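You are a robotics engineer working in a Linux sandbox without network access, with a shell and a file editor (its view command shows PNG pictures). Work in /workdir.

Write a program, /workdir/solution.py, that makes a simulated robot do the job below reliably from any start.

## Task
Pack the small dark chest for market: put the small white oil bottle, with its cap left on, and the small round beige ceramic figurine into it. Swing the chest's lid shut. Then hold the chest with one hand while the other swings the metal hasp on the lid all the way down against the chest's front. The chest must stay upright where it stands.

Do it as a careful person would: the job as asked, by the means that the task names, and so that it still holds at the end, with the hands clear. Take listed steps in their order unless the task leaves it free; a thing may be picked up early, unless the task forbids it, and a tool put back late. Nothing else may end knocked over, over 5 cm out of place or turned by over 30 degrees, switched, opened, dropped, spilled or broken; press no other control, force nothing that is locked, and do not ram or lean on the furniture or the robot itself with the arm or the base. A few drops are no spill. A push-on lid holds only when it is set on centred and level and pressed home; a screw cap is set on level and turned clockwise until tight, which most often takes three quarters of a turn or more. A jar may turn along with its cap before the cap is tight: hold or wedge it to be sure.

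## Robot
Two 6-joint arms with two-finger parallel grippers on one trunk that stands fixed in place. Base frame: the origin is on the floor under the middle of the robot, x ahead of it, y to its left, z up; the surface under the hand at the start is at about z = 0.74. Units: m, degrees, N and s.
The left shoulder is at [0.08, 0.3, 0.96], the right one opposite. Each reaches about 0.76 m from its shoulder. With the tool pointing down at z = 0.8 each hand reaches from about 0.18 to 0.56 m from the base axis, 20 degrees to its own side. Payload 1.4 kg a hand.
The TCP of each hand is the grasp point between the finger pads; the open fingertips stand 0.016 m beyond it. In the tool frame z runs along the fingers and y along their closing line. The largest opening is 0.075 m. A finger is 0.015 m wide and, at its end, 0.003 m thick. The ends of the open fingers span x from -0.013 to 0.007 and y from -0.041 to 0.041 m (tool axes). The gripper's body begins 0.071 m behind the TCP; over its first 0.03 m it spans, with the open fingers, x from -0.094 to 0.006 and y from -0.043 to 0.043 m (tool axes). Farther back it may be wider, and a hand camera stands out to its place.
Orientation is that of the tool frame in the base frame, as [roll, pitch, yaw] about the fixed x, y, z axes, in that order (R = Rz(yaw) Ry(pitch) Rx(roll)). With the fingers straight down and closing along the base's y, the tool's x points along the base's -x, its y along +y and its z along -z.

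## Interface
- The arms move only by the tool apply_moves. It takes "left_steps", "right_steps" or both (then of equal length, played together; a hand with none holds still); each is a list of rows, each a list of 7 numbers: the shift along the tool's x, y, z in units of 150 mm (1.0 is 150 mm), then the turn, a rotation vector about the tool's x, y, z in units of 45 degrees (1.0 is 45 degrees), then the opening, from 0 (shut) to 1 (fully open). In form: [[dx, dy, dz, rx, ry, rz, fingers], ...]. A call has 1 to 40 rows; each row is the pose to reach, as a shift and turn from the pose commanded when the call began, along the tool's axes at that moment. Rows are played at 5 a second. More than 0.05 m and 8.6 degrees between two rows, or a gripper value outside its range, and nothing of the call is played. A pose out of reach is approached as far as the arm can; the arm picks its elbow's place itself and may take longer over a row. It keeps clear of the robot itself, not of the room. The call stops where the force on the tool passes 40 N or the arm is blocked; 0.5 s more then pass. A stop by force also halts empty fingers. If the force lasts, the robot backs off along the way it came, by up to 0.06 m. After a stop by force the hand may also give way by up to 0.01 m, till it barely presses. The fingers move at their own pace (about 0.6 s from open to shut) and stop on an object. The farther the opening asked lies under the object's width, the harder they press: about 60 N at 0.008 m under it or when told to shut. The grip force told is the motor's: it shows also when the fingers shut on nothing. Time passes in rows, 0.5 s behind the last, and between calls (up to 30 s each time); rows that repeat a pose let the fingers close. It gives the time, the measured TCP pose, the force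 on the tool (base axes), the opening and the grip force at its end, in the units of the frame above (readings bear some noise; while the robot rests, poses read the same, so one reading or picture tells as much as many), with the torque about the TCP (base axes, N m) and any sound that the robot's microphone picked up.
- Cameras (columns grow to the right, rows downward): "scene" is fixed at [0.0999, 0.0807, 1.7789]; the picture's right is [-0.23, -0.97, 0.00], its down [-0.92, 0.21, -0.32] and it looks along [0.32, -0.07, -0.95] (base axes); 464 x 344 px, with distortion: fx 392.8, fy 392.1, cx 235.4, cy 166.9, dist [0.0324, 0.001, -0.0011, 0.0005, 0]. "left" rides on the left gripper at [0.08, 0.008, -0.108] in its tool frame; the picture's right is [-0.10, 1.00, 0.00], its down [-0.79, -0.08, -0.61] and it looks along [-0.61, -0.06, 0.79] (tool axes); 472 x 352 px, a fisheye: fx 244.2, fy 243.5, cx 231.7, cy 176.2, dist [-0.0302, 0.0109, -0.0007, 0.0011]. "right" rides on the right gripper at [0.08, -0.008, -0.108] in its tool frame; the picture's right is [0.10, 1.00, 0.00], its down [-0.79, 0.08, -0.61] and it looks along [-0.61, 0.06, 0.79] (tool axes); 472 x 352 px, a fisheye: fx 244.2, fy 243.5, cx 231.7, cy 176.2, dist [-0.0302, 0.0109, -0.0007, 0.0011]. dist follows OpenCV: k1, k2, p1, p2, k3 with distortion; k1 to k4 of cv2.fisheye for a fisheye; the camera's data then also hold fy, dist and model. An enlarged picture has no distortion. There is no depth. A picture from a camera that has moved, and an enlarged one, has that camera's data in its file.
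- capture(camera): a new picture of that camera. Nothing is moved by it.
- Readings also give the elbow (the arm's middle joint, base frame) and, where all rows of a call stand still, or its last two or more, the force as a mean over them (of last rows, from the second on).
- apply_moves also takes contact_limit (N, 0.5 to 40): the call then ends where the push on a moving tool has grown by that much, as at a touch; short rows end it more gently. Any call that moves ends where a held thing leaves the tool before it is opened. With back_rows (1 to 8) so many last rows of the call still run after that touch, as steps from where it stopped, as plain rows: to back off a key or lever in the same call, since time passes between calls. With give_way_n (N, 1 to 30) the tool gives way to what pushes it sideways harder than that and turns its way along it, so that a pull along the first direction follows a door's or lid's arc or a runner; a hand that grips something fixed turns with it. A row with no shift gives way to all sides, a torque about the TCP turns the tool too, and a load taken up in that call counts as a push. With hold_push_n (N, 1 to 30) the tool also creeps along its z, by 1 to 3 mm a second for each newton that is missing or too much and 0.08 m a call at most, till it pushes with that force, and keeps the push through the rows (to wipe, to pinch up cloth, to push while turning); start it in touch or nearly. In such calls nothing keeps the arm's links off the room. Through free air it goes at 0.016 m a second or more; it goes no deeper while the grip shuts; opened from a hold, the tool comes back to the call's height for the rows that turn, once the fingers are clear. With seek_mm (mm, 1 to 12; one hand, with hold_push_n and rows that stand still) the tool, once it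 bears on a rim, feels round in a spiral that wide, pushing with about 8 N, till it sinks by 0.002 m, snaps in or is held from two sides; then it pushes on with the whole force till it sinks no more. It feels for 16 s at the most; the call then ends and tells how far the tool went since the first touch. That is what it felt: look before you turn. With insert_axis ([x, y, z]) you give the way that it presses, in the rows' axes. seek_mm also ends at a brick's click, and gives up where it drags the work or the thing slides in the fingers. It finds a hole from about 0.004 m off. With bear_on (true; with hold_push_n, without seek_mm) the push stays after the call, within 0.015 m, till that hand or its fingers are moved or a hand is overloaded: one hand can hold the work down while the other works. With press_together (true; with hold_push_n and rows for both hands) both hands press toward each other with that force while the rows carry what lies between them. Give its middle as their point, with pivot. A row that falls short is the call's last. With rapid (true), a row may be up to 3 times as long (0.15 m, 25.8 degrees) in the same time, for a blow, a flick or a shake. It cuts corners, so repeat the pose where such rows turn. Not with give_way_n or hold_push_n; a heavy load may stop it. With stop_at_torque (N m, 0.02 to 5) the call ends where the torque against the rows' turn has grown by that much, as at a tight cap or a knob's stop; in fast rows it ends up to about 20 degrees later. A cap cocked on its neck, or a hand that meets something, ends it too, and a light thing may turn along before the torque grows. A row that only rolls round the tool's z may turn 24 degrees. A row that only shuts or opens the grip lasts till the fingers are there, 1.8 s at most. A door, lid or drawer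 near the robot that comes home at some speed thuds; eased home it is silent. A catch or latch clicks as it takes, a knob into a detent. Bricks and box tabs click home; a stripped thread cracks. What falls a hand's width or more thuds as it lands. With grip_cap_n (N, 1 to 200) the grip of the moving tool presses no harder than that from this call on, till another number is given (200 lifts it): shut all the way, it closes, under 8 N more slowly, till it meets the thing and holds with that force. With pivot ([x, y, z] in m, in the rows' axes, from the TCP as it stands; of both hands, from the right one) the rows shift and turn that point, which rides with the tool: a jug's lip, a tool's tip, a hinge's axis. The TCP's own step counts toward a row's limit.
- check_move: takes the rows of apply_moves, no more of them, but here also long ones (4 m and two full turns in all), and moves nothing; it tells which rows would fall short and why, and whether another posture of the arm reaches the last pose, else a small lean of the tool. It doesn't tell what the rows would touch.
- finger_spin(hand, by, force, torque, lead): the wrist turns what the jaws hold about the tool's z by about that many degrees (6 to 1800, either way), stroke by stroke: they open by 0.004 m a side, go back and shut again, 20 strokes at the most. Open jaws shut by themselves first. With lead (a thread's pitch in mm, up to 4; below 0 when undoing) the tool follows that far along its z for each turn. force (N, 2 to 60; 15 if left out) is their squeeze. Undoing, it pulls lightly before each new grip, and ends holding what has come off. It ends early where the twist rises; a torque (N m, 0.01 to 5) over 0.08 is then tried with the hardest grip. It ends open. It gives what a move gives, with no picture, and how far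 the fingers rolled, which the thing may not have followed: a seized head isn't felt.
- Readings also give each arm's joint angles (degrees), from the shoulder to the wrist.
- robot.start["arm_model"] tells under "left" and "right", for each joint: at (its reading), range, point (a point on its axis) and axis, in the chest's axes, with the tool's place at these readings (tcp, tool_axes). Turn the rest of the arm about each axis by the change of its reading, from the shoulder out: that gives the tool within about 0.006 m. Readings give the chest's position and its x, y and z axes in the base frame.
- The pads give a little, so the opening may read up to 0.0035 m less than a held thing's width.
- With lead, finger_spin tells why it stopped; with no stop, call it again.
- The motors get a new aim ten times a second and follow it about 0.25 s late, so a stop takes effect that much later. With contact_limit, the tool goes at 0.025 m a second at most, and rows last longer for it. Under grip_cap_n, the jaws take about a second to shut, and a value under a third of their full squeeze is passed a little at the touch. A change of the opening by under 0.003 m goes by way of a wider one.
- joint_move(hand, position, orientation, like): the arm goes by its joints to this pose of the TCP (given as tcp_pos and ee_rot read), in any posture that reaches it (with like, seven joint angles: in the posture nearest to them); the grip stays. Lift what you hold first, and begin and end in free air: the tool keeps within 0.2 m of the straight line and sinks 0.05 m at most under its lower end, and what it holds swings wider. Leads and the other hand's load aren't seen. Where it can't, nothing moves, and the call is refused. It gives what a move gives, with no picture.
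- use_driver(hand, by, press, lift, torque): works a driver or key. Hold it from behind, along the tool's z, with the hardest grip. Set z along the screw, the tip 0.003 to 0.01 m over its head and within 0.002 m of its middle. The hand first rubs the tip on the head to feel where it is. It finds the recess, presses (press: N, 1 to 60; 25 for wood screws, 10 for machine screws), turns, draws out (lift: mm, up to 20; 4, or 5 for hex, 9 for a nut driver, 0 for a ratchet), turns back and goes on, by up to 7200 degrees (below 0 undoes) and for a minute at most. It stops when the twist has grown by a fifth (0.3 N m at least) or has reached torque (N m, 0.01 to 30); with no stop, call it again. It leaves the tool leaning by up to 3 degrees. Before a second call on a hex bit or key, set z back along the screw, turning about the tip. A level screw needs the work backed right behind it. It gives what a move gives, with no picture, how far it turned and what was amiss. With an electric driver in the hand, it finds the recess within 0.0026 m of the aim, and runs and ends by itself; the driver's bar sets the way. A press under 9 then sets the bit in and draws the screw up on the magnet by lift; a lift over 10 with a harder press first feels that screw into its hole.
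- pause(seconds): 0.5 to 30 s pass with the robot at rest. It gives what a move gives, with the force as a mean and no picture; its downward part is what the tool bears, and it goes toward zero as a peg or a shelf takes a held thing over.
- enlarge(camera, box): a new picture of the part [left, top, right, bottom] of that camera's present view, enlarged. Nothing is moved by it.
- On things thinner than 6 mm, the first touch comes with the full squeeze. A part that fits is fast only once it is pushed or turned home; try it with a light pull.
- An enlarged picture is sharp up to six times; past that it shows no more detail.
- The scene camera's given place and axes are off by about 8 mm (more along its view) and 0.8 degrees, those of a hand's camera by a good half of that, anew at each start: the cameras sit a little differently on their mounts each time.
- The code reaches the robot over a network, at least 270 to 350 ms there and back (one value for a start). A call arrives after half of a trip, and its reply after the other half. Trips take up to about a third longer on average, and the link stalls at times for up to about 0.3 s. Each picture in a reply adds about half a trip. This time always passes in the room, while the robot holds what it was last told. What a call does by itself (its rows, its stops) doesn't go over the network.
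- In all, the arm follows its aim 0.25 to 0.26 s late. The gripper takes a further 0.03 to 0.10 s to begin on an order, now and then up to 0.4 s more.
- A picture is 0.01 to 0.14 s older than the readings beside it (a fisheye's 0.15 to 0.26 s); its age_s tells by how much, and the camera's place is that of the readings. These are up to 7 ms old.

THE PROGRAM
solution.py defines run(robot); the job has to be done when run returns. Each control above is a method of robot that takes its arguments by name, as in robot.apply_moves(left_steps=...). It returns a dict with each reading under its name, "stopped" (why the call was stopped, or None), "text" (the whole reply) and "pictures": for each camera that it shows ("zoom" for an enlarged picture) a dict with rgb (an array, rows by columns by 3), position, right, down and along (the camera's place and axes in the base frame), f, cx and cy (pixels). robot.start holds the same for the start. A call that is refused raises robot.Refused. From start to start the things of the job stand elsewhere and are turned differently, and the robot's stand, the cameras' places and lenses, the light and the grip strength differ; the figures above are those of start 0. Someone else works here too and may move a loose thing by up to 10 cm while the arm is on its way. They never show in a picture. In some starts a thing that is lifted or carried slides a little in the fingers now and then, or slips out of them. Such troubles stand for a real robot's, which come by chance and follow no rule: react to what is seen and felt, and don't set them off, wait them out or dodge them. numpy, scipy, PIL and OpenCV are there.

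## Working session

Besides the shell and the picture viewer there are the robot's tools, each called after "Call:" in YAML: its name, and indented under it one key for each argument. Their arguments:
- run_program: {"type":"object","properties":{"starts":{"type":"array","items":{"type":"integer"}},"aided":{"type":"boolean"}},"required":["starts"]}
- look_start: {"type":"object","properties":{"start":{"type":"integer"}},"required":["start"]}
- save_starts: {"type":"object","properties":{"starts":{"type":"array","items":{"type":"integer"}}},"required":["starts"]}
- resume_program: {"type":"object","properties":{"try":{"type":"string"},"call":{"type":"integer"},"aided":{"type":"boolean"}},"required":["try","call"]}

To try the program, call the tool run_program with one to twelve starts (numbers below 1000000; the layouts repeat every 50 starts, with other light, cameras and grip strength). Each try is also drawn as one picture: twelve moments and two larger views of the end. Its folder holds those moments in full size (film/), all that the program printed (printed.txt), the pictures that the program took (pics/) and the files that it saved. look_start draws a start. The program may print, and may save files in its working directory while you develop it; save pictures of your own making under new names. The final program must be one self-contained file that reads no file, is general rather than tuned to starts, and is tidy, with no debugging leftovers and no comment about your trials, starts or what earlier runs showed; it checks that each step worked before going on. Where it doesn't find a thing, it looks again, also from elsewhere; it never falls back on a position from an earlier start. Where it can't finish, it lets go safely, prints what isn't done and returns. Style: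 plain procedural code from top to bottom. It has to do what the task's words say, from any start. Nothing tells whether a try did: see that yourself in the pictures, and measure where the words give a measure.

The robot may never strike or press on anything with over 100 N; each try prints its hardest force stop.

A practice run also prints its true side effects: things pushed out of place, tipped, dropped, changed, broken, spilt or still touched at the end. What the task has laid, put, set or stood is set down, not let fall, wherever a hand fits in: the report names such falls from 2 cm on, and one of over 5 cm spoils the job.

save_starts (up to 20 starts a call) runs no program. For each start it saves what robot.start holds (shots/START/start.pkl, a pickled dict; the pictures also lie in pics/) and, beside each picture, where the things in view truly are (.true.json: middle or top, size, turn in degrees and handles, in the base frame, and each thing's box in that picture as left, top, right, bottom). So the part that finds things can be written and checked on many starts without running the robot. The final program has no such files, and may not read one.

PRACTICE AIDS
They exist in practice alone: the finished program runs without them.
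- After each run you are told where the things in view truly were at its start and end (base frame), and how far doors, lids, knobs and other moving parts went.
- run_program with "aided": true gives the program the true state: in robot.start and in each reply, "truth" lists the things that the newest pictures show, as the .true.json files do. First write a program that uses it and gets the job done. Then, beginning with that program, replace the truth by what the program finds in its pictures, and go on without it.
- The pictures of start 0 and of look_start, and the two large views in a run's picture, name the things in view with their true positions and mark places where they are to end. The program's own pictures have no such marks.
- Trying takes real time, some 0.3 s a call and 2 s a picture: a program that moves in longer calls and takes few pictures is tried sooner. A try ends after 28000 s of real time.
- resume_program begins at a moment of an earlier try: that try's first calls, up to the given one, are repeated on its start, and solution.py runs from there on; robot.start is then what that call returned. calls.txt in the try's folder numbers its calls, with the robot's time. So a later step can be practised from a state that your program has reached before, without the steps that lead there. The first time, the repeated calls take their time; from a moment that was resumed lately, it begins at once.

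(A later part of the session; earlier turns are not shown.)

```bash
cd /workdir/dev; cat p1_geometry.py p2_vision.py
```

```text
"""Pack the oil bottle and the figurine into the chest, ease the lid shut, hold the chest and swing the hasp down.

Lengths are in metres and angles in degrees. A pose is a pair (position, rotation matrix).
The chest's frame has its origin under the middle of the box, x towards its back, y to its left and z up.
"""
from functools import partial
from types import SimpleNamespace

import cv2
import numpy as np
from scipy.spatial.transform import Rotation

SIDE = {"left": 1, "right": -1}
TABLE = 0.74
FULL_OPENING = 0.075
UP = np.array([0.0, 0.0, 1.0])

# An arm: its links, the limits of its six joints, and how far each joint trails its command through friction.
ARM_BASE, SHOULDER, LINKS = np.array([0.06, 0.3, 0.9602]), 0.02, np.array([0.2639, 0.2523, 0.0741])
WRIST_IN_TOOL = np.array([-0.044, 0.0, -0.166])
LOWEST, HIGHEST = np.array([-145, -48, 12, -72, -86, -116]), np.array([145, 115, 159, 100, 86, 116])
TRAIL = np.array([0.17, 0.5, 0.48, 0.38, 0.32, 0.27])
CAMERA_IN_TOOL, BODY_FRONT, BODY_TOP = np.array([0.08, 0.0, -0.108]), 0.2, 0.89
FAST, CARRY, SLOW, CREEP = 0.03, 0.018, 0.006, 0.001

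# A hand: where the pads take a thing, the fingertip's leading corner, and how much wider than a thing the fingers open.
PADS, TIP = np.array([-0.003, 0.0, 0.005]), np.array([-0.004, 0.0, 0.016])
CLEARANCE, RELEASE, GRIP_FORCE = 0.026, 0.007, 30

# The chest: half depth, half width, height of the rim, and the lid's section as (from the hinge, above its underside).
DEPTH, WIDTH, RIM, WALL, FLOOR = 0.05, 0.07, 0.135, 0.007, 0.007
LID_OPEN = 100.0
LID_ANGLES = np.arange(100.0, 54, -5)
LID_SECTION = [(0.0, 0.0), (0.003, 0.019), (0.0097, 0.031), (0.021, 0.039), (0.035, 0.0438), (0.05, 0.045),
               (0.065, 0.0438), (0.079, 0.039), (0.0903, 0.031), (0.097, 0.019), (0.1, 0.0)]
HASP_OPEN, HASP_DOWN, HASP_LENGTH, HASP_LIP, HASP_HALF_WIDTH = 120.0, 4.0, 0.048, 0.012, 0.011

# The two things are round: each is two convex parts, given as rings of (radius, height).
# Each is gripped near its top and goes into its own part of the chest.
BOTTLE = SimpleNamespace(name="bottle", radius=0.015, height=0.086, grip_height=0.078, grip_width=0.024, warmth=-30,
                         shade=2.0, creases=[(0.0115, 0.0655, -1), (0.0118, 0.0855, 1)],
                         mark=(0.014, 0.078), lying=(0.015, 90), spot=np.array([0.016, -0.039]),
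                         rings=[[(0.0137, 0.0), (0.015, 0.002), (0.015, 0.0513), (0.0076, 0.0655)],
                                [(0.0115, 0.0655), (0.012, 0.07), (0.012, 0.085), (0.011, 0.086)]])
FIGURINE = SimpleNamespace(name="figurine", radius=0.0275, height=0.075, grip_height=0.058, grip_width=0.027, warmth=14,
                           shade=0.7, creases=[],
                           mark=(0.026, 0.025), lying=(0.03, 103), spot=np.array([0.006, 0.012]),
                           rings=[[(0.022, 0.0), (0.0275, 0.015), (0.0235, 0.0338), (0.0093, 0.0472)],
                                  [(0.0093, 0.0472), (0.0138, 0.0584), (0.0041, 0.075)]])


# ---------------------------------------------------------------- geometry

def turn(vector):
    """Rotation matrix of a rotation vector in degrees."""
    return Rotation.from_rotvec(np.array(vector, float), degrees=True).as_matrix()


def turn_of(matrix):
    return Rotation.from_matrix(matrix).as_rotvec(degrees=True)


def yaw(angle):
    return turn([0, 0, angle])


def heading_of(vector):
    return np.degrees(np.arctan2(vector[1], vector[0]))


def unit(vectors):
    return vectors / (np.linalg.norm(vectors, axis=-1, keepdims=True) + 1e-12)


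def aim(heading, tilt, roll=0.0):
    """Tool axes with the fingers raised by tilt from straight down towards the heading."""
    return yaw(heading) @ turn([0, -tilt, 0]) @ np.diag([-1.0, 1.0, -1.0]) @ yaw(roll)


def out_of(frame, points):
    """Points given in a frame, in the axes that the frame itself is given in."""
    return np.asarray(points, float) @ frame[1].T + frame[0]


def into(frame, points):
    return (np.asarray(points, float) - frame[0]) @ frame[1]


def chain(frame, pose):
    return out_of(frame, pose[0]), frame[1] @ pose[1]


def seen_from(frame, pose):
    return into(frame, pose[0]), frame[1].T @ pose[1]


def shifted(pose, shift):
    return pose[0] + shift, pose[1]


def turned(pose, vector, pivot):
    swing = turn(vector)
    return pivot + swing @ (pose[0] - pivot), swing @ pose[1]


def apart(first, second):
    """Distance and angle between two poses."""
    return np.linalg.norm(second[0] - first[0]), np.linalg.norm(turn_of(first[1].T @ second[1]))


def turn_between(first, second):
    """The shortest turn that takes one direction to another."""
    axis = np.cross(first, second)
    return unit(axis) * np.degrees(np.arctan2(np.linalg.norm(axis), np.dot(first, second)))


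def lid_frame(angle):
    """The lid in the chest's frame: x towards its hinge, z out of its dome."""
    return np.array([DEPTH, 0.0, RIM + 0.001]), turn([0, angle, 0])


def hasp_frame(lid, angle):
    """The hasp in the chest's frame: it hangs along -z from its pivot, and its lip stands out along -x."""
    return out_of(lid_frame(lid), [-2 * DEPTH - 0.004, 0, 0.009]), turn([0, lid + angle, 0])


def finger_section(z):
    """Where a finger's slanted edge lies along the tool's x, and how thick the finger is, at this place along its z."""
    edge = np.interp(z, [-0.052, -0.048, -0.042, -0.03, -0.012, 0.016], [-0.094, -0.075, -0.062, -0.047, -0.031, -0.007])
    return edge, np.interp(z, [-0.052, -0.012, 0.016], [0.024, 0.008, 0.003])


def finger_points(opening, side, step=0.004):
    """Points on the surface of one finger, in the tool's frame."""
    points = []
    for z in np.arange(0.016, -0.0761, -step):
        edge, thickness = finger_section(z)
        points += [(x, side * (opening / 2 + thickness), z) for x in np.linspace(edge, 0.006, 6)]
        points += [(x, side * opening / 2, z) for x in (edge, 0.006)]
    return np.array(points)


def palm_points():
    """Points on the gripper's body and the wrist, in the tool's frame."""
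    plate = [(x, y, z) for x in np.linspace(-0.094, 0.006, 6) for y in np.linspace(-0.043, 0.043, 5) for z in (-0.071, -0.095)]
    motor = [(-0.044 + 0.032 * np.cos(a), 0.032 * np.sin(a), z) for a in np.radians(range(0, 360, 45)) for z in (-0.12, -0.15, -0.18)]
    return np.array(plate + motor)


# ---------------------------------------------------------------- pictures and outlines

def camera_frame(picture):
    return picture["position"], np.column_stack([picture["right"], picture["down"], picture["along"]])


def taken_from(picture, frame):
    return dict(picture, position=frame[0], right=frame[1][:, 0], down=frame[1][:, 1], along=frame[1][:, 2])


def project(picture, points):
    """Pixels at which points of the base frame appear."""
    x, y, z = np.moveaxis(into(camera_frame(picture), points), -1, 0)
    k = picture.get("dist")
    if picture.get("model") == "fisheye":
        off_axis = np.hypot(x, y) + 1e-12
        angle = np.arctan2(off_axis, z)
        gain = angle * np.polyval([k[3], k[2], k[1], k[0], 1], angle ** 2) / off_axis
        x, y = x * gain, y * gain
    else:
        x, y = x / np.maximum(z, 1e-3), y / np.maximum(z, 1e-3)
        if k is not None:
            r2 = x * x + y * y
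            gain = np.polyval([k[4], k[1], k[0], 1], r2)
            x, y = (x * gain + 2 * k[2] * x * y + k[3] * (r2 + 2 * x * x),
                    y * gain + 2 * k[3] * x * y + k[2] * (r2 + 2 * y * y))
    return np.stack([picture["cx"] + picture["f"] * x, picture["cy"] + picture.get("fy", picture["f"]) * y], -1)


def sight_line(picture, pixel):
    """Direction in the base frame along which a pixel looks."""
    lens = np.array([[picture["f"], 0, picture["cx"]], [0, picture.get("fy", picture["f"]), picture["cy"]], [0, 0, 1]])
    undistort = cv2.fisheye.undistortPoints if picture.get("model") == "fisheye" else cv2.undistortPoints
    x, y = undistort(np.array([[pixel]], float), lens, np.array(picture.get("dist", np.zeros(4)), float))[0, 0]
    return unit(camera_frame(picture)[1] @ [x, y, 1.0])


def lightness(picture):
    """Brightness on a scale on which a step of 1 is a clear edge in any light."""
    grey = cv2.GaussianBlur(picture["rgb"].astype(np.float32).mean(2), (0, 0), 0.7)
    return 9 * np.sqrt((grey + 3) / np.percentile(grey, 85)).astype(np.float32)


def unlike(picture, thing):
    """How little each pixel has of the thing's colour, whatever the shade.

    The figurine is yellower than the table. The bottle is bluer, and its cap is much darker.
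    """
    rgb = cv2.GaussianBlur(picture["rgb"].astype(np.float32), (0, 0), 0.8)
    red, green, blue = np.moveaxis(np.log(rgb + 20), -1, 0)
    image = thing.warmth * (blue - (red + green) / 2)
    if thing is BOTTLE:
        image += 7 * np.minimum(rgb.mean(2) / np.percentile(rgb, 70), 0.55)
    return image.astype(np.float32)


def contrasts(picture, thing):
    """Layers of which at least one rises across the thing's outline: it may be darker or lighter than what is behind it."""
    shade = thing.shade * lightness(picture)
    return np.dstack([unlike(picture, thing), shade, -shade])


def sample(image, pixels):
    pixels = np.asarray(pixels, np.float32)
    return np.atleast_3d(cv2.remap(image, pixels[..., 0], pixels[..., 1], cv2.INTER_LINEAR, borderMode=cv2.BORDER_REPLICATE))


def edge_points(start, end, bright, step):
    """Rows of (point, direction along the edge, direction to its bright side) for a straight edge."""
    start, end = np.asarray(start, float), np.asarray(end, float)
    count = max(1, round(np.linalg.norm(end - start) / step))
    return [(start + (end - start) * (i + 0.5) / count, unit(end - start), bright) for i in range(count)]


def silhouette(parts, eye, step):
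    """The outline that convex parts, given by their corners, show together to an eye; it is dark on the inside."""
    view = unit(np.vstack(parts).mean(0) - eye)
    across = unit(np.cross(view, [0.13, 0.27, 0.95]))

    def flat(points):
        rays = points - eye
        return (1000 * rays @ np.column_stack([across, np.cross(view, across)]) / np.maximum(rays @ view, 1e-3)[:, None]).astype(np.float32)

    rims = [part[cv2.convexHull(flat(part), returnPoints=False)[:, 0]] for part in parts]
    outline = []
    for rim in rims:
        rows = []
        for start, end in zip(rim, np.roll(rim, -1, 0)):
            outward = unit(np.cross(end - start, start - eye))
            rows += edge_points(start, end, outward * np.sign(outward @ (start - rim.mean(0))), step)
        rows = np.array(rows)
        for other in (flat(other) for other in rims if other is not rim):
            rows = rows[[cv2.pointPolygonTest(other, (float(x), float(y)), False) < 0 for x, y in flat(rows[:, 0])]]
        outline.append(rows)
    return np.concatenate(outline)


def chest_outline(eye, lid):
    """The dark chest's silhouette, and those edges of its pale straps and of its opening that show to the eye."""
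    def facing(rows, *normals):
        return [row for row in rows if all(unit(eye - row[0]) @ normal > 0.15 for normal in normals)]

    box = np.array([(x * (DEPTH - dx), y * (WIDTH - dy), RIM / 2 + z * (RIM / 2 - dz))
                    for x in (-1, 1) for y in (-1, 1) for z in (-1, 1) for dx, dy, dz in 0.0012 * (1 - np.eye(3))])
    dome = out_of(lid_frame(lid), [(-along, y, up) for along, up in LID_SECTION for y in (-WIDTH, WIDTH)])
    rows = list(silhouette([box, dome], eye, 0.007))
    front, side = np.array([-1.0, 0, 0]), np.array([0, np.sign(eye[1]), 0])
    for y, bright in ((-0.0508, 1), (-0.0402, -1), (0.0402, 1), (0.0508, -1)):
        rows += facing(edge_points((-DEPTH - 0.001, y, 0.004), (-DEPTH - 0.001, y, 0.13), (0, bright, 0), 0.01), front)
    for z, bright in ((0.012, -1), (0.0625, 1), (0.0725, -1), (0.123, 1)):
        middle = (WIDTH + 0.001) * side + z * UP
        rows += facing(edge_points(middle - 0.045 * front, middle + 0.045 * front, bright * UP, 0.01), side)
    if lid:
        for out, reach, along in ((side, WIDTH - WALL, 0.04 * front), (front, DEPTH - WALL, 0.06 * side), (side, WIDTH, 0.045 * front)):
            middle = reach * out + RIM * UP
            rows += facing(edge_points(middle - along, middle + along, out, 0.01), out, UP)
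    return np.array(rows)


def hasp_outline(eye):
    """The long sides of the hasp's plate and the rim of its lip."""
    corners = [(-0.001, HASP_HALF_WIDTH, -0.006), (-0.001, HASP_HALF_WIDTH, -HASP_LENGTH), (-HASP_LIP, HASP_HALF_WIDTH, -HASP_LENGTH)]
    rows = edge_points(corners[2], np.multiply(corners[2], [1, -1, 1]), (1, 0, 1), 0.001)
    for side in (1, -1):
        for start, end in zip(corners, corners[1:]):
            rows += edge_points(np.multiply(start, [1, side, 1]), np.multiply(end, [1, side, 1]), (0, -side, 0), 0.003)
    return np.array(rows)


def thing_parts(thing):
    angles = np.radians(range(0, 360, 15))
    return [np.array([(r * np.cos(a), r * np.sin(a), z) for r, z in rings for a in angles]) for rings in thing.rings]


def thing_outline(eye, thing):
    """The thing's silhouette and the near halves of its creases."""
    spokes = np.array([yaw(angle)[:, 0] for angle in range(0, 360, 15)])
    rows = [(radius * spoke + z * UP, np.cross(UP, spoke), bright * UP) for radius, z, bright in thing.creases
            for spoke in spokes if unit(eye - radius * spoke - z * UP) @ spoke > 0.2]
    return np.array([*silhouette(thing_parts(thing), eye, 0.003), *rows])


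def finger_outline(opening):
    """The edges of its own dark fingers that a hand's camera sees against the table."""
    rows = []
    for side in (1, -1):
        outer = [(0.006, side * (opening / 2 + thickness), z) for z, thickness in ((0.012, 0.0032), (-0.0117, 0.0074), (-0.046, 0.0217))]
        inner = [(x, side * opening / 2, z) for z, x in ((0.012, -0.0103), (0.0, -0.017), (-0.03, -0.0365))]
        for line, bright, step in ((outer, side, 0.003), (inner, -side, 0.004)):
            for start, end in zip(line, line[1:]):
                rows += edge_points(start, end, (0, bright, 0), step)
        tip = [(0.006, side * (opening / 2 + thickness), 0.0152) for thickness in (0.0007, 0.0015)]
        rows += edge_points(*tip, (1, 0, 1), 0.0003)
    return np.array(rows)


def cover(picture, parts, margin):
    """True where convex parts, given by their corners, fill the picture."""
    mask = np.zeros(picture["rgb"].shape[:2], np.uint8)
    for points in parts:
        cv2.fillConvexPoly(mask, cv2.convexHull(np.clip(project(picture, points), -5000, 5000).astype(np.int32)), 1)
    size = 2 * int(np.radians(margin) * picture["f"]) + 1
    return cv2.dilate(mask, np.ones((size, size), np.uint8)) > 0


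def draw_outline(picture, outline, pose, hidden):
    """Points of an outline that the picture can show at this pose, their pixels, and unit steps to their bright side."""
    rows = outline(into(pose, picture["position"]))
    pixels, along, bright = (project(picture, out_of(pose, rows[:, 0] + shift)) for shift in (0, 1e-4 * rows[:, 1], 1e-4 * rows[:, 2]))
    normals = unit((along - pixels) @ [[0, 1], [-1, 0]])
    normals *= np.sign(np.sum(normals * (bright - pixels), 1))[:, None]
    height, width = picture["rgb"].shape[:2]
    keep = np.all((pixels > 3) & (pixels < [width - 4, height - 4]), 1)
    if hidden is not None:
        keep[keep] = ~hidden[pixels[keep, 1].astype(int), pixels[keep, 0].astype(int)]
    return rows[keep, 0], pixels[keep], normals[keep]


def search(picture, image, outline, guesses, span, stride, hidden=None):
    """Slide each guess's outline over the picture by up to span pixels; gives (score, pose, guess), best first."""
    soft = cv2.GaussianBlur(image, (0, 0), 0.6 * stride)
    slope = np.stack([np.atleast_3d(cv2.Sobel(soft, cv2.CV_32F, dx, 1 - dx)) * stride / 4 for dx in (1, 0)], -1)
    if hidden is not None:
        slope[hidden] = 0
    slope = np.pad(slope, [(span + 1, span + 1)] * 2 + [(0, 0)] * 2)
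    steps = np.arange(-span, span + 1, stride)
    shifts = np.stack(np.meshgrid(steps, steps), -1).reshape(-1, 2)
    found = []
    for guess in guesses:
        _, pixels, normals = draw_outline(picture, outline, guess, None)
        if len(pixels) < 12:
            continue
        columns, rows = np.moveaxis(np.round(pixels).astype(int) + span + 1 + shifts[:, None], -1, 0)
        scores = np.clip(np.einsum("splk,pk->spl", slope[rows, columns], normals).max(2), -0.3, 1).sum(1) / np.sqrt(len(pixels))
        middle = pixels.mean(0)
        swing = turn_between(sight_line(picture, middle), sight_line(picture, middle + shifts[scores.argmax()]))
        found.append((scores.max(), turned(guess, swing, picture["position"]), guess))
    return sorted(found, key=lambda item: -item[0])


def fit(picture, image, outline, pose, guess, pivot, shift_spread, turn_spread, reach, hidden=None):
    """Pull an outline onto the picture's edges, within reach pixels.

    The result may differ from the guess by about the given shift and the given turn round the pivot.
    Gives the pose, the share of the outline that lies on an edge, and the number of its points that do.
    """
    spread = np.concatenate([np.broadcast_to(shift_spread, 3), np.broadcast_to(turn_spread, 3)]).astype(float)

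    def moved(change):
        return shifted(turned(guess, change[3:], pivot), change[:3])

    change = np.concatenate([np.zeros(3), turn_of(pose[1] @ guess[1].T)])
    change[:3] = pose[0] - moved(change)[0]
    for limit in np.maximum(reach * np.array([1, 1, 0.7, 0.5, 0.35, 0.25, 0.25]), 2.5):
        points, pixels, normals = draw_outline(picture, outline, moved(change), hidden)
        if len(points) < 12:
            return moved(change), 0.0, 0
        offsets = np.arange(-limit - 1.5, limit + 1.6, 0.5)
        profiles = sample(image, pixels[:, None] + offsets[:, None] * normals[:, None])
        steps, offsets = (profiles[:, 6:] - profiles[:, :-6]).max(2), offsets[3:-3]
        peak = (np.minimum(steps, 1 + 0.2 * steps) * np.exp(-0.5 * (offsets / limit) ** 2)).argmax(1)
        height = steps[np.arange(len(peak)), peak]
        crest = np.maximum(steps - 0.6 * height[:, None], 0) * (abs(offsets - offsets[peak, None]) <= 2) + 1e-9
        misses = crest @ offsets / crest.sum(1)
        strength = np.clip(1.5 * height - 0.4, 0, 1)
        slopes = np.column_stack([np.sum((project(picture, out_of(moved(change + nudge), points)) - pixels) * normals, 1)
                                  for nudge in np.diag(spread * 1e-3)]) * 1e3
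        update = np.zeros(6)
        for _ in range(4):
            weights = strength / (1 + ((misses - slopes @ update) / (0.3 * limit)) ** 2) / (0.5 * limit) ** 2
            update = np.linalg.solve(slopes.T * weights @ slopes + np.eye(6), slopes.T * weights @ misses - change / spread)
        change = change + update * spread
    hits = (abs(misses - slopes @ update) < max(1.0, 0.3 * limit)) * strength
    return moved(change), hits.mean(), hits.sum()


def spots(image, radius):
    """Pixels at which the image has a dark spot of about this radius, the clearest first."""
    soft = cv2.GaussianBlur(image, (0, 0), 0.15 * radius)
    ring = [np.roll(soft, np.round(1.8 * radius * yaw(angle)[:2, 0]).astype(int), (0, 1)) for angle in range(0, 360, 24)]
    score = np.sort(ring, 0)[2] - cv2.GaussianBlur(image, (0, 0), 0.4 * radius)
    rows, columns = np.nonzero((score == cv2.dilate(score, np.ones((int(3 * radius),) * 2))) & (score > 0.6))
    return np.column_stack([columns, rows])[np.argsort(-score[rows, columns])]


def at_height(picture, direction, height):
    """Where a line of sight comes down to this height."""
    return picture["position"] + direction * (height - picture["position"][2]) / min(direction[2], -1e-3)


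def stood_like(picture, pose, guess, middle):
    """The guess, moved at its own height until its middle is seen where the pose has it."""
    point = out_of(guess, middle)
    return shifted(guess, at_height(picture, out_of(pose, middle) - picture["position"], point[2]) - point)
```

```bash
cd /workdir/dev; cat p3_arms.py p4_look.py
```

```text
# ---------------------------------------------------------------- the arms

class Setback(Exception):
    """A step did not work out; the text says what was seen or felt."""


def joints_for(hand, pose):
    """Swing, shoulder, elbow bend, wrist pitch, wrist yaw and roll for a pose; out of reach, the elbow is straight."""
    wrist = out_of(pose, WRIST_IN_TOOL) - ARM_BASE * [1, SIDE[hand], 1]
    axes = yaw(-heading_of(wrist)) @ pose[1]
    pitch, sideways = np.degrees([np.arctan2(axes[0, 2], axes[2, 2]) % (2 * np.pi), np.arcsin(np.clip(axes[1, 2], -1, 1))])
    out = np.hypot(*wrist[:2]) - SHOULDER - LINKS[2] * np.sin(np.radians(pitch))
    up = wrist[2] - LINKS[2] * np.cos(np.radians(pitch))
    bend = np.arccos(np.clip((out ** 2 + up ** 2 - LINKS[0] ** 2 - LINKS[1] ** 2) / (2 * LINKS[0] * LINKS[1]), -1, 1))
    shoulder, bend = np.degrees([np.arctan2(out, up) - np.arctan2(LINKS[1] * np.sin(bend), LINKS[0] + LINKS[1] * np.cos(bend)), bend])
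    roll = heading_of(turn([sideways, 0, 0]) @ turn([0, -pitch, 0]) @ axes[:, 0])
    return np.array([heading_of(wrist), shoulder, bend, pitch - shoulder - bend, sideways, roll])


def pose_for(hand, joints):
    pitches = np.cumsum(joints[1:4])
    reach = [SHOULDER + np.sin(np.radians(pitches)) @ LINKS, 0, np.cos(np.radians(pitches)) @ LINKS]
    axes = yaw(joints[0]) @ turn([0, pitches[2], 0]) @ turn([-joints[4], 0, 0]) @ yaw(joints[5])
    return ARM_BASE * [1, SIDE[hand], 1] + yaw(joints[0]) @ reach - axes @ WRIST_IN_TOOL, axes


def read_pose(reading, hand):
    return np.array(reading[hand + "_tcp_pos"], float), Rotation.from_euler("xyz", reading[hand + "_ee_rot"], degrees=True).as_matrix()


def true_pose(rig, hand):
    """The hand's reading, corrected by how far off its camera last found it."""
    (position, axes), (shift, swing) = read_pose(rig.reading, hand), rig.drift[hand]
    return position + shift, axes @ swing


def as_read(rig, hand, pose):
    """What the hand will read when it truly is at this pose."""
    shift, swing = rig.drift[hand]
    return pose[0] - shift, pose[1] @ swing.T


def strain(rig, hand, pose):
    """A cost that grows as a pose brings any joint near its limit or the hand's camera near the robot's body."""
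    pose = as_read(rig, hand, pose)
    joints, camera = joints_for(hand, pose), out_of(pose, CAMERA_IN_TOOL)
    room = np.append(np.minimum(joints - LOWEST, HIGHEST - joints), 500 * max(camera[0] - BODY_FRONT, camera[2] - BODY_TOP))
    return 0.08 * np.exp(-room / 6).sum() + (room.min() < 0)


def within_reach(rig, hand, pose):
    """The pose, with the fingers raised or lowered as far as the arm needs to reach it."""
    leans, axis = range(-60, 51, 3), unit(np.cross(pose[0] - ARM_BASE * [1, SIDE[hand], 1], UP))
    poses = [turned(pose, lean * axis, pose[0]) for lean in leans]
    return poses[np.argmin([strain(rig, hand, leaning) + 0.002 * abs(lean) for lean, leaning in zip(leans, poses)])]


def in_steps(paths, step, angle):
    """Paths of equal length, cut alike into steps no longer than given, without their first poses."""
    steps = {hand: [] for hand in paths}
    for legs in zip(*(zip(path, path[1:]) for path in paths.values())):
        count = max(1, int(np.ceil(max(max(np.divide(apart(*leg), (step, angle))) for leg in legs))))
        for hand, (start, end) in zip(paths, legs):
            swing = turn_of(start[1].T @ end[1])
            steps[hand] += [(start[0] + part * (end[0] - start[0]), start[1] @ turn(part * swing)) for part in np.arange(1, count + 1) / count]
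    return steps


def against_friction(rig, hand, poses):
    """Commands for these poses, with each joint led ahead by what it trails in the direction in which it turns."""
    joints = joints_for(hand, read_pose(rig.reading, hand))
    lead = np.clip(joints_for(hand, rig.command[hand]) - joints, -TRAIL - 1, TRAIL + 1)
    commands = [rig.command[hand]]
    for pose in poses:
        before, joints = joints, np.clip(joints_for(hand, as_read(rig, hand, pose)), LOWEST, HIGHEST)
        lead = np.clip(lead + 3 * (joints - before), np.minimum(lead, -TRAIL), np.maximum(lead, TRAIL))
        commands.append(pose_for(hand, joints + lead))
    return commands


def play(rig, commands, **options):
    """Send commands, one per row; a move that is stopped or falls short is a setback."""
    had = {hand: rig.command[hand] for hand in commands}
    rows = {hand + "_steps": [[*shift / 0.15, *turn_of(axes) / 45, rig.opening[hand] / FULL_OPENING]
                              for shift, axes in (seen_from(had[hand], pose) for pose in poses)] for hand, poses in commands.items()}
    rig.reading = rig.robot.apply_moves(**{name: np.array(steps).tolist() for name, steps in rows.items()}, **options)
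    trouble = rig.reading["stopped"]
    for hand, poses in commands.items():
        reached = read_pose(rig.reading, hand)
        fell_short = f"{hand} hand out of reach" in rig.reading["text"] and apart(reached, poses[-1])[0] > 0.012
        rig.command[hand] = reached if rig.reading["stopped"] or fell_short else poses[-1]
        if fell_short:
            trouble = f"the {hand} hand does not reach that far"
    if trouble:
        raise Setback(f"a move ended early: {trouble}")


def move(rig, paths, step=FAST):
    """Move one hand or both along straight legs, by about step in each row."""
    poses = in_steps({hand: [true_pose(rig, hand)] + path for hand, path in paths.items()}, step, 220 * step)
    commands = in_steps({hand: against_friction(rig, hand, poses[hand]) for hand in paths}, 0.048, 8.4)
    for first in range(0, len(next(iter(commands.values()))), 38):
        play(rig, {hand: part + part[-1:] for hand in paths for part in [commands[hand][first:first + 38]]})


def go(rig, hand, path, step=FAST, tolerance=0.004):
    """Move one hand, then make up for what it is still short of the last pose."""
    move(rig, {hand: path}, step)
    for _ in range(3):
        distance, angle = apart(true_pose(rig, hand), path[-1])
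        if distance < tolerance and angle < 600 * tolerance:
            break
        move(rig, {hand: path[-1:]}, SLOW)
    note('go', hand, (true_pose(rig, hand)[0] - path[-1][0]) * 1000, apart(true_pose(rig, hand), path[-1])[1], _)  # DEV


def set_fingers(rig, hand, opening, **options):
    rig.opening[hand] = min(opening, FULL_OPENING)
    play(rig, {hand: [rig.command[hand]] * 6}, **options)
    return rig.reading[hand + "_opening"]


def route(rig, hand, goal, height):
    """A way to the goal that rises to this height and keeps in front of the open lid."""
    ends = [seen_from(rig.chest, pose) for pose in (true_pose(rig, hand), goal)]
    raised = [(np.maximum(position, [-9, -9, height]), axes) for position, axes in ends]
    in_front = [(np.minimum(position, [-0.03, 9, 9]), axes) for position, axes in raised]
    if abs(ends[0][0][1] - ends[1][0][1]) < 0.03:
        in_front = []
    way = [chain(rig.chest, pose) for pose in (raised[0], *in_front, raised[1])]
    return [within_reach(rig, hand, pose) for pose in way[:1] + in_steps({hand: way}, 0.06, 20)[hand]] + [goal]


def rest_pose(hand):
    """Out of the scene camera's view, high over the table."""
    return np.array([0.22, 0.52 * SIDE[hand], TABLE + 0.22]), aim(45 * SIDE[hand], 20)


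def rest(rig, hand):
    if apart(true_pose(rig, hand), rest_pose(hand))[0] > 0.05:
        move(rig, {hand: route(rig, hand, rest_pose(hand), 0.22)})


# ---------------------------------------------------------------- looking

def as_truly_taken(rig, camera, picture, reading):
    """A picture whose camera was placed by this reading, with that camera put where it now truly is."""
    if camera == "scene":
        return taken_from(picture, chain(rig.mount[camera], camera_frame(picture)))
    in_tool = chain(rig.mount[camera], seen_from(read_pose(reading, camera), camera_frame(picture)))
    return taken_from(picture, chain(true_pose(rig, camera), in_tool))


def whole_view(rig, camera):
    return as_truly_taken(rig, camera, rig.robot.capture(camera=camera)["pictures"][camera], rig.reading)


def close_view(rig, camera, centre, radius):
    lens = as_truly_taken(rig, camera, rig.robot.start["pictures"][camera], rig.robot.start)
    size = np.array(lens["rgb"].shape[1::-1])
    half = min(lens["f"] * np.arctan2(radius, np.linalg.norm(centre - lens["position"])), size[1] / 2 - 1)
    middle = np.clip(project(lens, centre), half, size - half)
    box = [int(edge) for edge in (*(middle - half), *(middle + half))]
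    return as_truly_taken(rig, camera, rig.robot.enlarge(camera=camera, box=box)["pictures"]["zoom"], rig.reading)


def behind_hand(rig, camera, picture, also=()):
    """What a hand itself hides from its camera."""
    if camera == "scene":
        return cover(picture, [], 0)
    opening = rig.reading[camera + "_opening"]
    parts = [finger_points(opening, 1), finger_points(opening, -1), palm_points(), *also]
    return cover(picture, [out_of(true_pose(rig, camera), part) for part in parts], 0.8)


def calibrate(rig, hand):
    """Find how the hand's camera sits on its mount from where it sees the open fingers against the table."""
    side, best = SIDE[hand], 0.0
    outline = finger_outline(FULL_OPENING)
    for place in (None, (-0.02, 0.24 * side, 0.22), (0.0, 0.3 * side, 0.2), (-0.04, 0.17 * side, 0.22)):
        if place is None:
            picture, tool = rig.robot.start["pictures"][hand], read_pose(rig.robot.start, hand)
        else:
            view = within_reach(rig, hand, chain(rig.chest, (np.array(place), aim(10 * side, 5))))
            move(rig, {hand: route(rig, hand, view, 0.22)})
            picture, tool = rig.robot.capture(camera=hand)["pictures"][hand], read_pose(rig.reading, hand)
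        image = lightness(picture)
        _, pose, _ = search(picture, image, lambda eye: outline, [tool], 24, 2)[0]
        pose = shifted(tool, out_of(pose, [0, 0, -0.02]) - out_of(tool, [0, 0, -0.02]))
        for reach in (10, 4):
            pose, share, _ = fit(picture, image, lambda eye: outline, pose, tool, picture["position"], 0.005, 0.4, reach)
        note('mount', hand, seen_from(pose, tool)[0] * 1000, share)  # DEV
        if share > best:
            best, rig.mount[hand] = share, seen_from(pose, tool)
        if best > 0.88:
            break
    rest(rig, hand)
    if best < 0.6:
        raise Setback(f"the {hand} camera does not make out its fingers")


def find_chest(rig):
    """Locate the chest and its lid with the scene camera: near where it was last seen, else anywhere in front of the robot.

    The chest stands level on the table, so how far it seems not to is put down to the camera's mount.
    """
    def best_fit(picture, guesses, lids, span, stride):
        image, fits = lightness(picture), []
        for lid in lids:
            outline = partial(chest_outline, lid=lid)
            for _, pose, guess in search(picture, image, outline, guesses, span, stride)[:4]:
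                pose = stood_like(picture, pose, guess, [0, 0, 0.1])
                fits.append((*fit(picture, image, outline, pose, pose, pose[0], (0.02, 0.02, 0.015), (0.8, 0.8, 10), 2 * stride), lid))
        note('lids', [(f[3], f[1], f[2]) for f in fits[::len(fits) // len(lids)]])  # DEV
        pose, share, _, lid = max(fits, key=lambda result: result[1] * result[2])
        return pose, (np.array([*pose[0][:2], TABLE]), yaw(heading_of(pose[1][:, 0]))), share, lid

    for attempt in range(3):
        guess = rig.chest
        if guess is None or attempt:
            picture = whole_view(rig, "scene")
            guesses = [(np.array([x, y, TABLE]), yaw(angle)) for x in (0.38, 0.58) for y in (-0.2, 0.0, 0.2) for angle in range(-60, 61, 10)]
            guess = best_fit(picture, guesses, {rig.lid, LID_OPEN}, int(0.12 * picture["f"]), 2)[1]
        picture = close_view(rig, "scene", out_of(guess, [0.02, 0, 0.1]), 0.15)
        seen, level, share, lid = best_fit(picture, [guess], (LID_OPEN, 90, 80, 70, 0), 24, 4)
        note('scene chest', level[0] * 1000, heading_of(level[1][:, 0]), share, lid)  # DEV
        if share > 0.62:
            rig.chest, rig.lid, rig.mount["scene"] = level, lid, chain(level, seen_from(seen, rig.mount["scene"]))
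            return
    raise Setback("the chest is not to be seen")


def hasp_angle(rig):
    """How far the hasp on the shut lid stands off the chest's front, as the scene camera sees it."""
    picture = close_view(rig, "scene", out_of(rig.chest, [-DEPTH, 0, 0.12]), 0.075)
    image, angles = lightness(picture), np.arange(0, HASP_OPEN + 1, 1.5)
    scores = [search(picture, np.dstack([image, -image]), hasp_outline, [chain(rig.chest, hasp_frame(0, angle))], 2, 2)[0][0] for angle in angles]
    note('hasp', angles[np.argmax(scores)], np.array(scores[:12]), max(scores[12:]))  # DEV
    show(picture, hasp_outline, chain(rig.chest, hasp_frame(0, angles[np.argmax(scores)])), None)  # DEV
    return angles[np.argmax(scores)]


def sight_chest(rig, hand):
    """Correct the hand's readings by where its camera sees the chest. Tells whether it did see it."""
    outline, picture, tool = partial(chest_outline, lid=rig.lid), whole_view(rig, hand), true_pose(rig, hand)
    load = [out_of(rig.load.pose, part) for part in thing_parts(rig.load.thing)] if rig.load and rig.load.hand == hand else []
    image, hidden, eye = lightness(picture), behind_hand(rig, hand, picture, load), picture["position"]
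    guesses = [turned(rig.chest, roll * unit(rig.chest[0] + 0.1 * UP - eye), eye) for roll in (-4, 0, 4)]
    poses = [rig.chest] + [pose for _, pose, _ in search(picture, image, outline, guesses, 48, 3, hidden)]
    fits = [fit(picture, image, outline, pose, rig.chest, tool[0], 0.012, 4, 8, hidden) for pose in poses]
    pose, share, hits = max(fits, key=lambda result: result[2])
    tool, read = chain(rig.chest, seen_from(pose, tool)), read_pose(rig.reading, hand)
    distance, angle = apart(read, tool)
    note('sight chest', hand, (tool[0] - true_pose(rig, hand)[0]) * 1000, turn_of(tool[1] @ true_pose(rig, hand)[1].T), share, hits)  # DEV
    show(picture, outline, pose, hidden)  # DEV
    if share < 0.4 or hits < 25 or distance > 0.07 or angle > 14:
        return False
    rig.drift[hand] = tool[0] - read[0], read[1].T @ tool[1]
    return True


def must_sight_chest(rig, hand):
    if not sight_chest(rig, hand):
        raise Setback(f"the {hand} camera does not see the chest where it should be")


def sight_thing(rig, camera, thing, guesses, leeway, depth_spread, turn_spread, inside=False):
    """The thing's pose in a close view, within about leeway of one of the guesses, or None if it is not there.

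    Inside the chest, only what shows through its opening counts.
    """
    outline, middle = partial(thing_outline, thing=thing), [0, 0, thing.height / 2]
    centre = np.mean([out_of(guess, middle) for guess in guesses], 0)
    picture = close_view(rig, camera, centre, 0.055 + leeway)
    image, hidden = contrasts(picture, thing), behind_hand(rig, camera, picture)
    if inside:
        rim = [(x, y, RIM) for x in np.linspace(-1, 1, 5) * (DEPTH - WALL - 0.002) for y in np.linspace(-1, 1, 5) * (WIDTH - WALL - 0.002)]
        hidden |= ~cover(picture, [out_of(rig.chest, rim)], 0)
    span = int(leeway * picture["f"] / np.linalg.norm(centre - picture["position"]))
    fits = []
    for _, pose, guess in [(0, guesses[0], guesses[0])] + search(picture, image, outline, guesses, span, 3, hidden)[:4]:
        for reach in (12, 5):
            pose, share, hits = fit(picture, image, outline, pose, guess, out_of(guess, middle), (leeway, leeway, depth_spread), turn_spread, reach, hidden)
        fits.append((pose, share, hits))
    pose, share, hits = max(fits, key=lambda result: result[1] * result[2])
    note('sight', thing.name, camera, (pose[0] * 1000, pose[1][:, 2]), share, hits, 'inside' if inside else '')  # DEV
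    show(picture, outline, pose, hidden)  # DEV
    return pose if share > 0.48 and hits > 18 else None


def resting_poses(thing, mark_at):
    """The ways in which the thing can rest, upright first; mark_at tells where its coloured mark is if that is at a given height."""
    lying = [(thing.lying[0] * UP, yaw(angle) @ turn([0, thing.lying[1], 0])) for angle in range(0, 360, 20)]
    marks = [(pose, out_of(pose, thing.mark[1] * UP)) for pose in [(np.zeros(3), np.eye(3))] + lying]
    return [shifted(pose, mark_at(mark[2]) - mark) for pose, mark in marks]


def is_inside(rig, pose):
    return bool(np.all(abs(into(rig.chest, pose[0])[:2]) < [DEPTH, WIDTH]))


def look_inside(rig, camera, thing):
    """The thing's pose in the open chest as one camera sees it, or None."""
    guesses = resting_poses(thing, lambda height: out_of(rig.chest, [0, 0, FLOOR + height]))
    pose = sight_thing(rig, camera, thing, guesses[:1], 0.05, 0.003, 3, inside=True)
    return pose or sight_thing(rig, camera, thing, guesses[1:], 0.05, 0.005, (5, 5, 8), inside=True)


def look_for(rig, camera, thing):
    """The thing's pose on the table as one camera sees it, or None."""
    picture = whole_view(rig, camera)
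    distance = picture["position"][2] - TABLE - thing.mark[1]
    checked = 0
    for pixel in spots(unlike(picture, thing), thing.mark[0] * picture["f"] / distance):
        guesses = resting_poses(thing, lambda height: at_height(picture, sight_line(picture, pixel), TABLE + height))
        if 0.2 < guesses[0][0][0] < 0.8 and apart(guesses[0], rig.chest)[0] < 0.45 and not is_inside(rig, guesses[0]) and checked < 6:
            checked += 1
            pose = sight_thing(rig, camera, thing, guesses, 0.02, 0.012, (1, 1, 8))
            if pose:
                return shifted(pose, (TABLE - min(out_of(pose, np.vstack(thing_parts(thing)))[:, 2])) * UP)
    return None


def find_thing(rig, thing):
    """Look for the thing with the scene camera, then with the hands' cameras from a few places; once lifted, it may be in the chest."""
    def look(camera):
        return (thing.name in rig.lifted and look_inside(rig, camera, thing)) or look_for(rig, camera, thing)

    pose = look("scene")
    for hand, place, heading in [(hand, (x, y * side, 0.22), -turn_in * side) for x, y, turn_in in ((-0.1, 0.17, 0), (-0.01, 0.0, 80), (0.0, 0.26, 0))
                                 for hand, side in SIDE.items()]:
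        if pose:
            break
        view = within_reach(rig, hand, chain(rig.chest, (np.array(place), aim(heading, 0))))
        if strain(rig, hand, view) < 0.5:
            move(rig, {hand: route(rig, hand, view, 0.22)})
            sight_chest(rig, hand)
            pose = look(hand)
            rest(rig, hand)
    if not pose:
        raise Setback(f"the {thing.name} is not to be seen")
    rig.seen[thing.name] = thing, pose
    return pose
```

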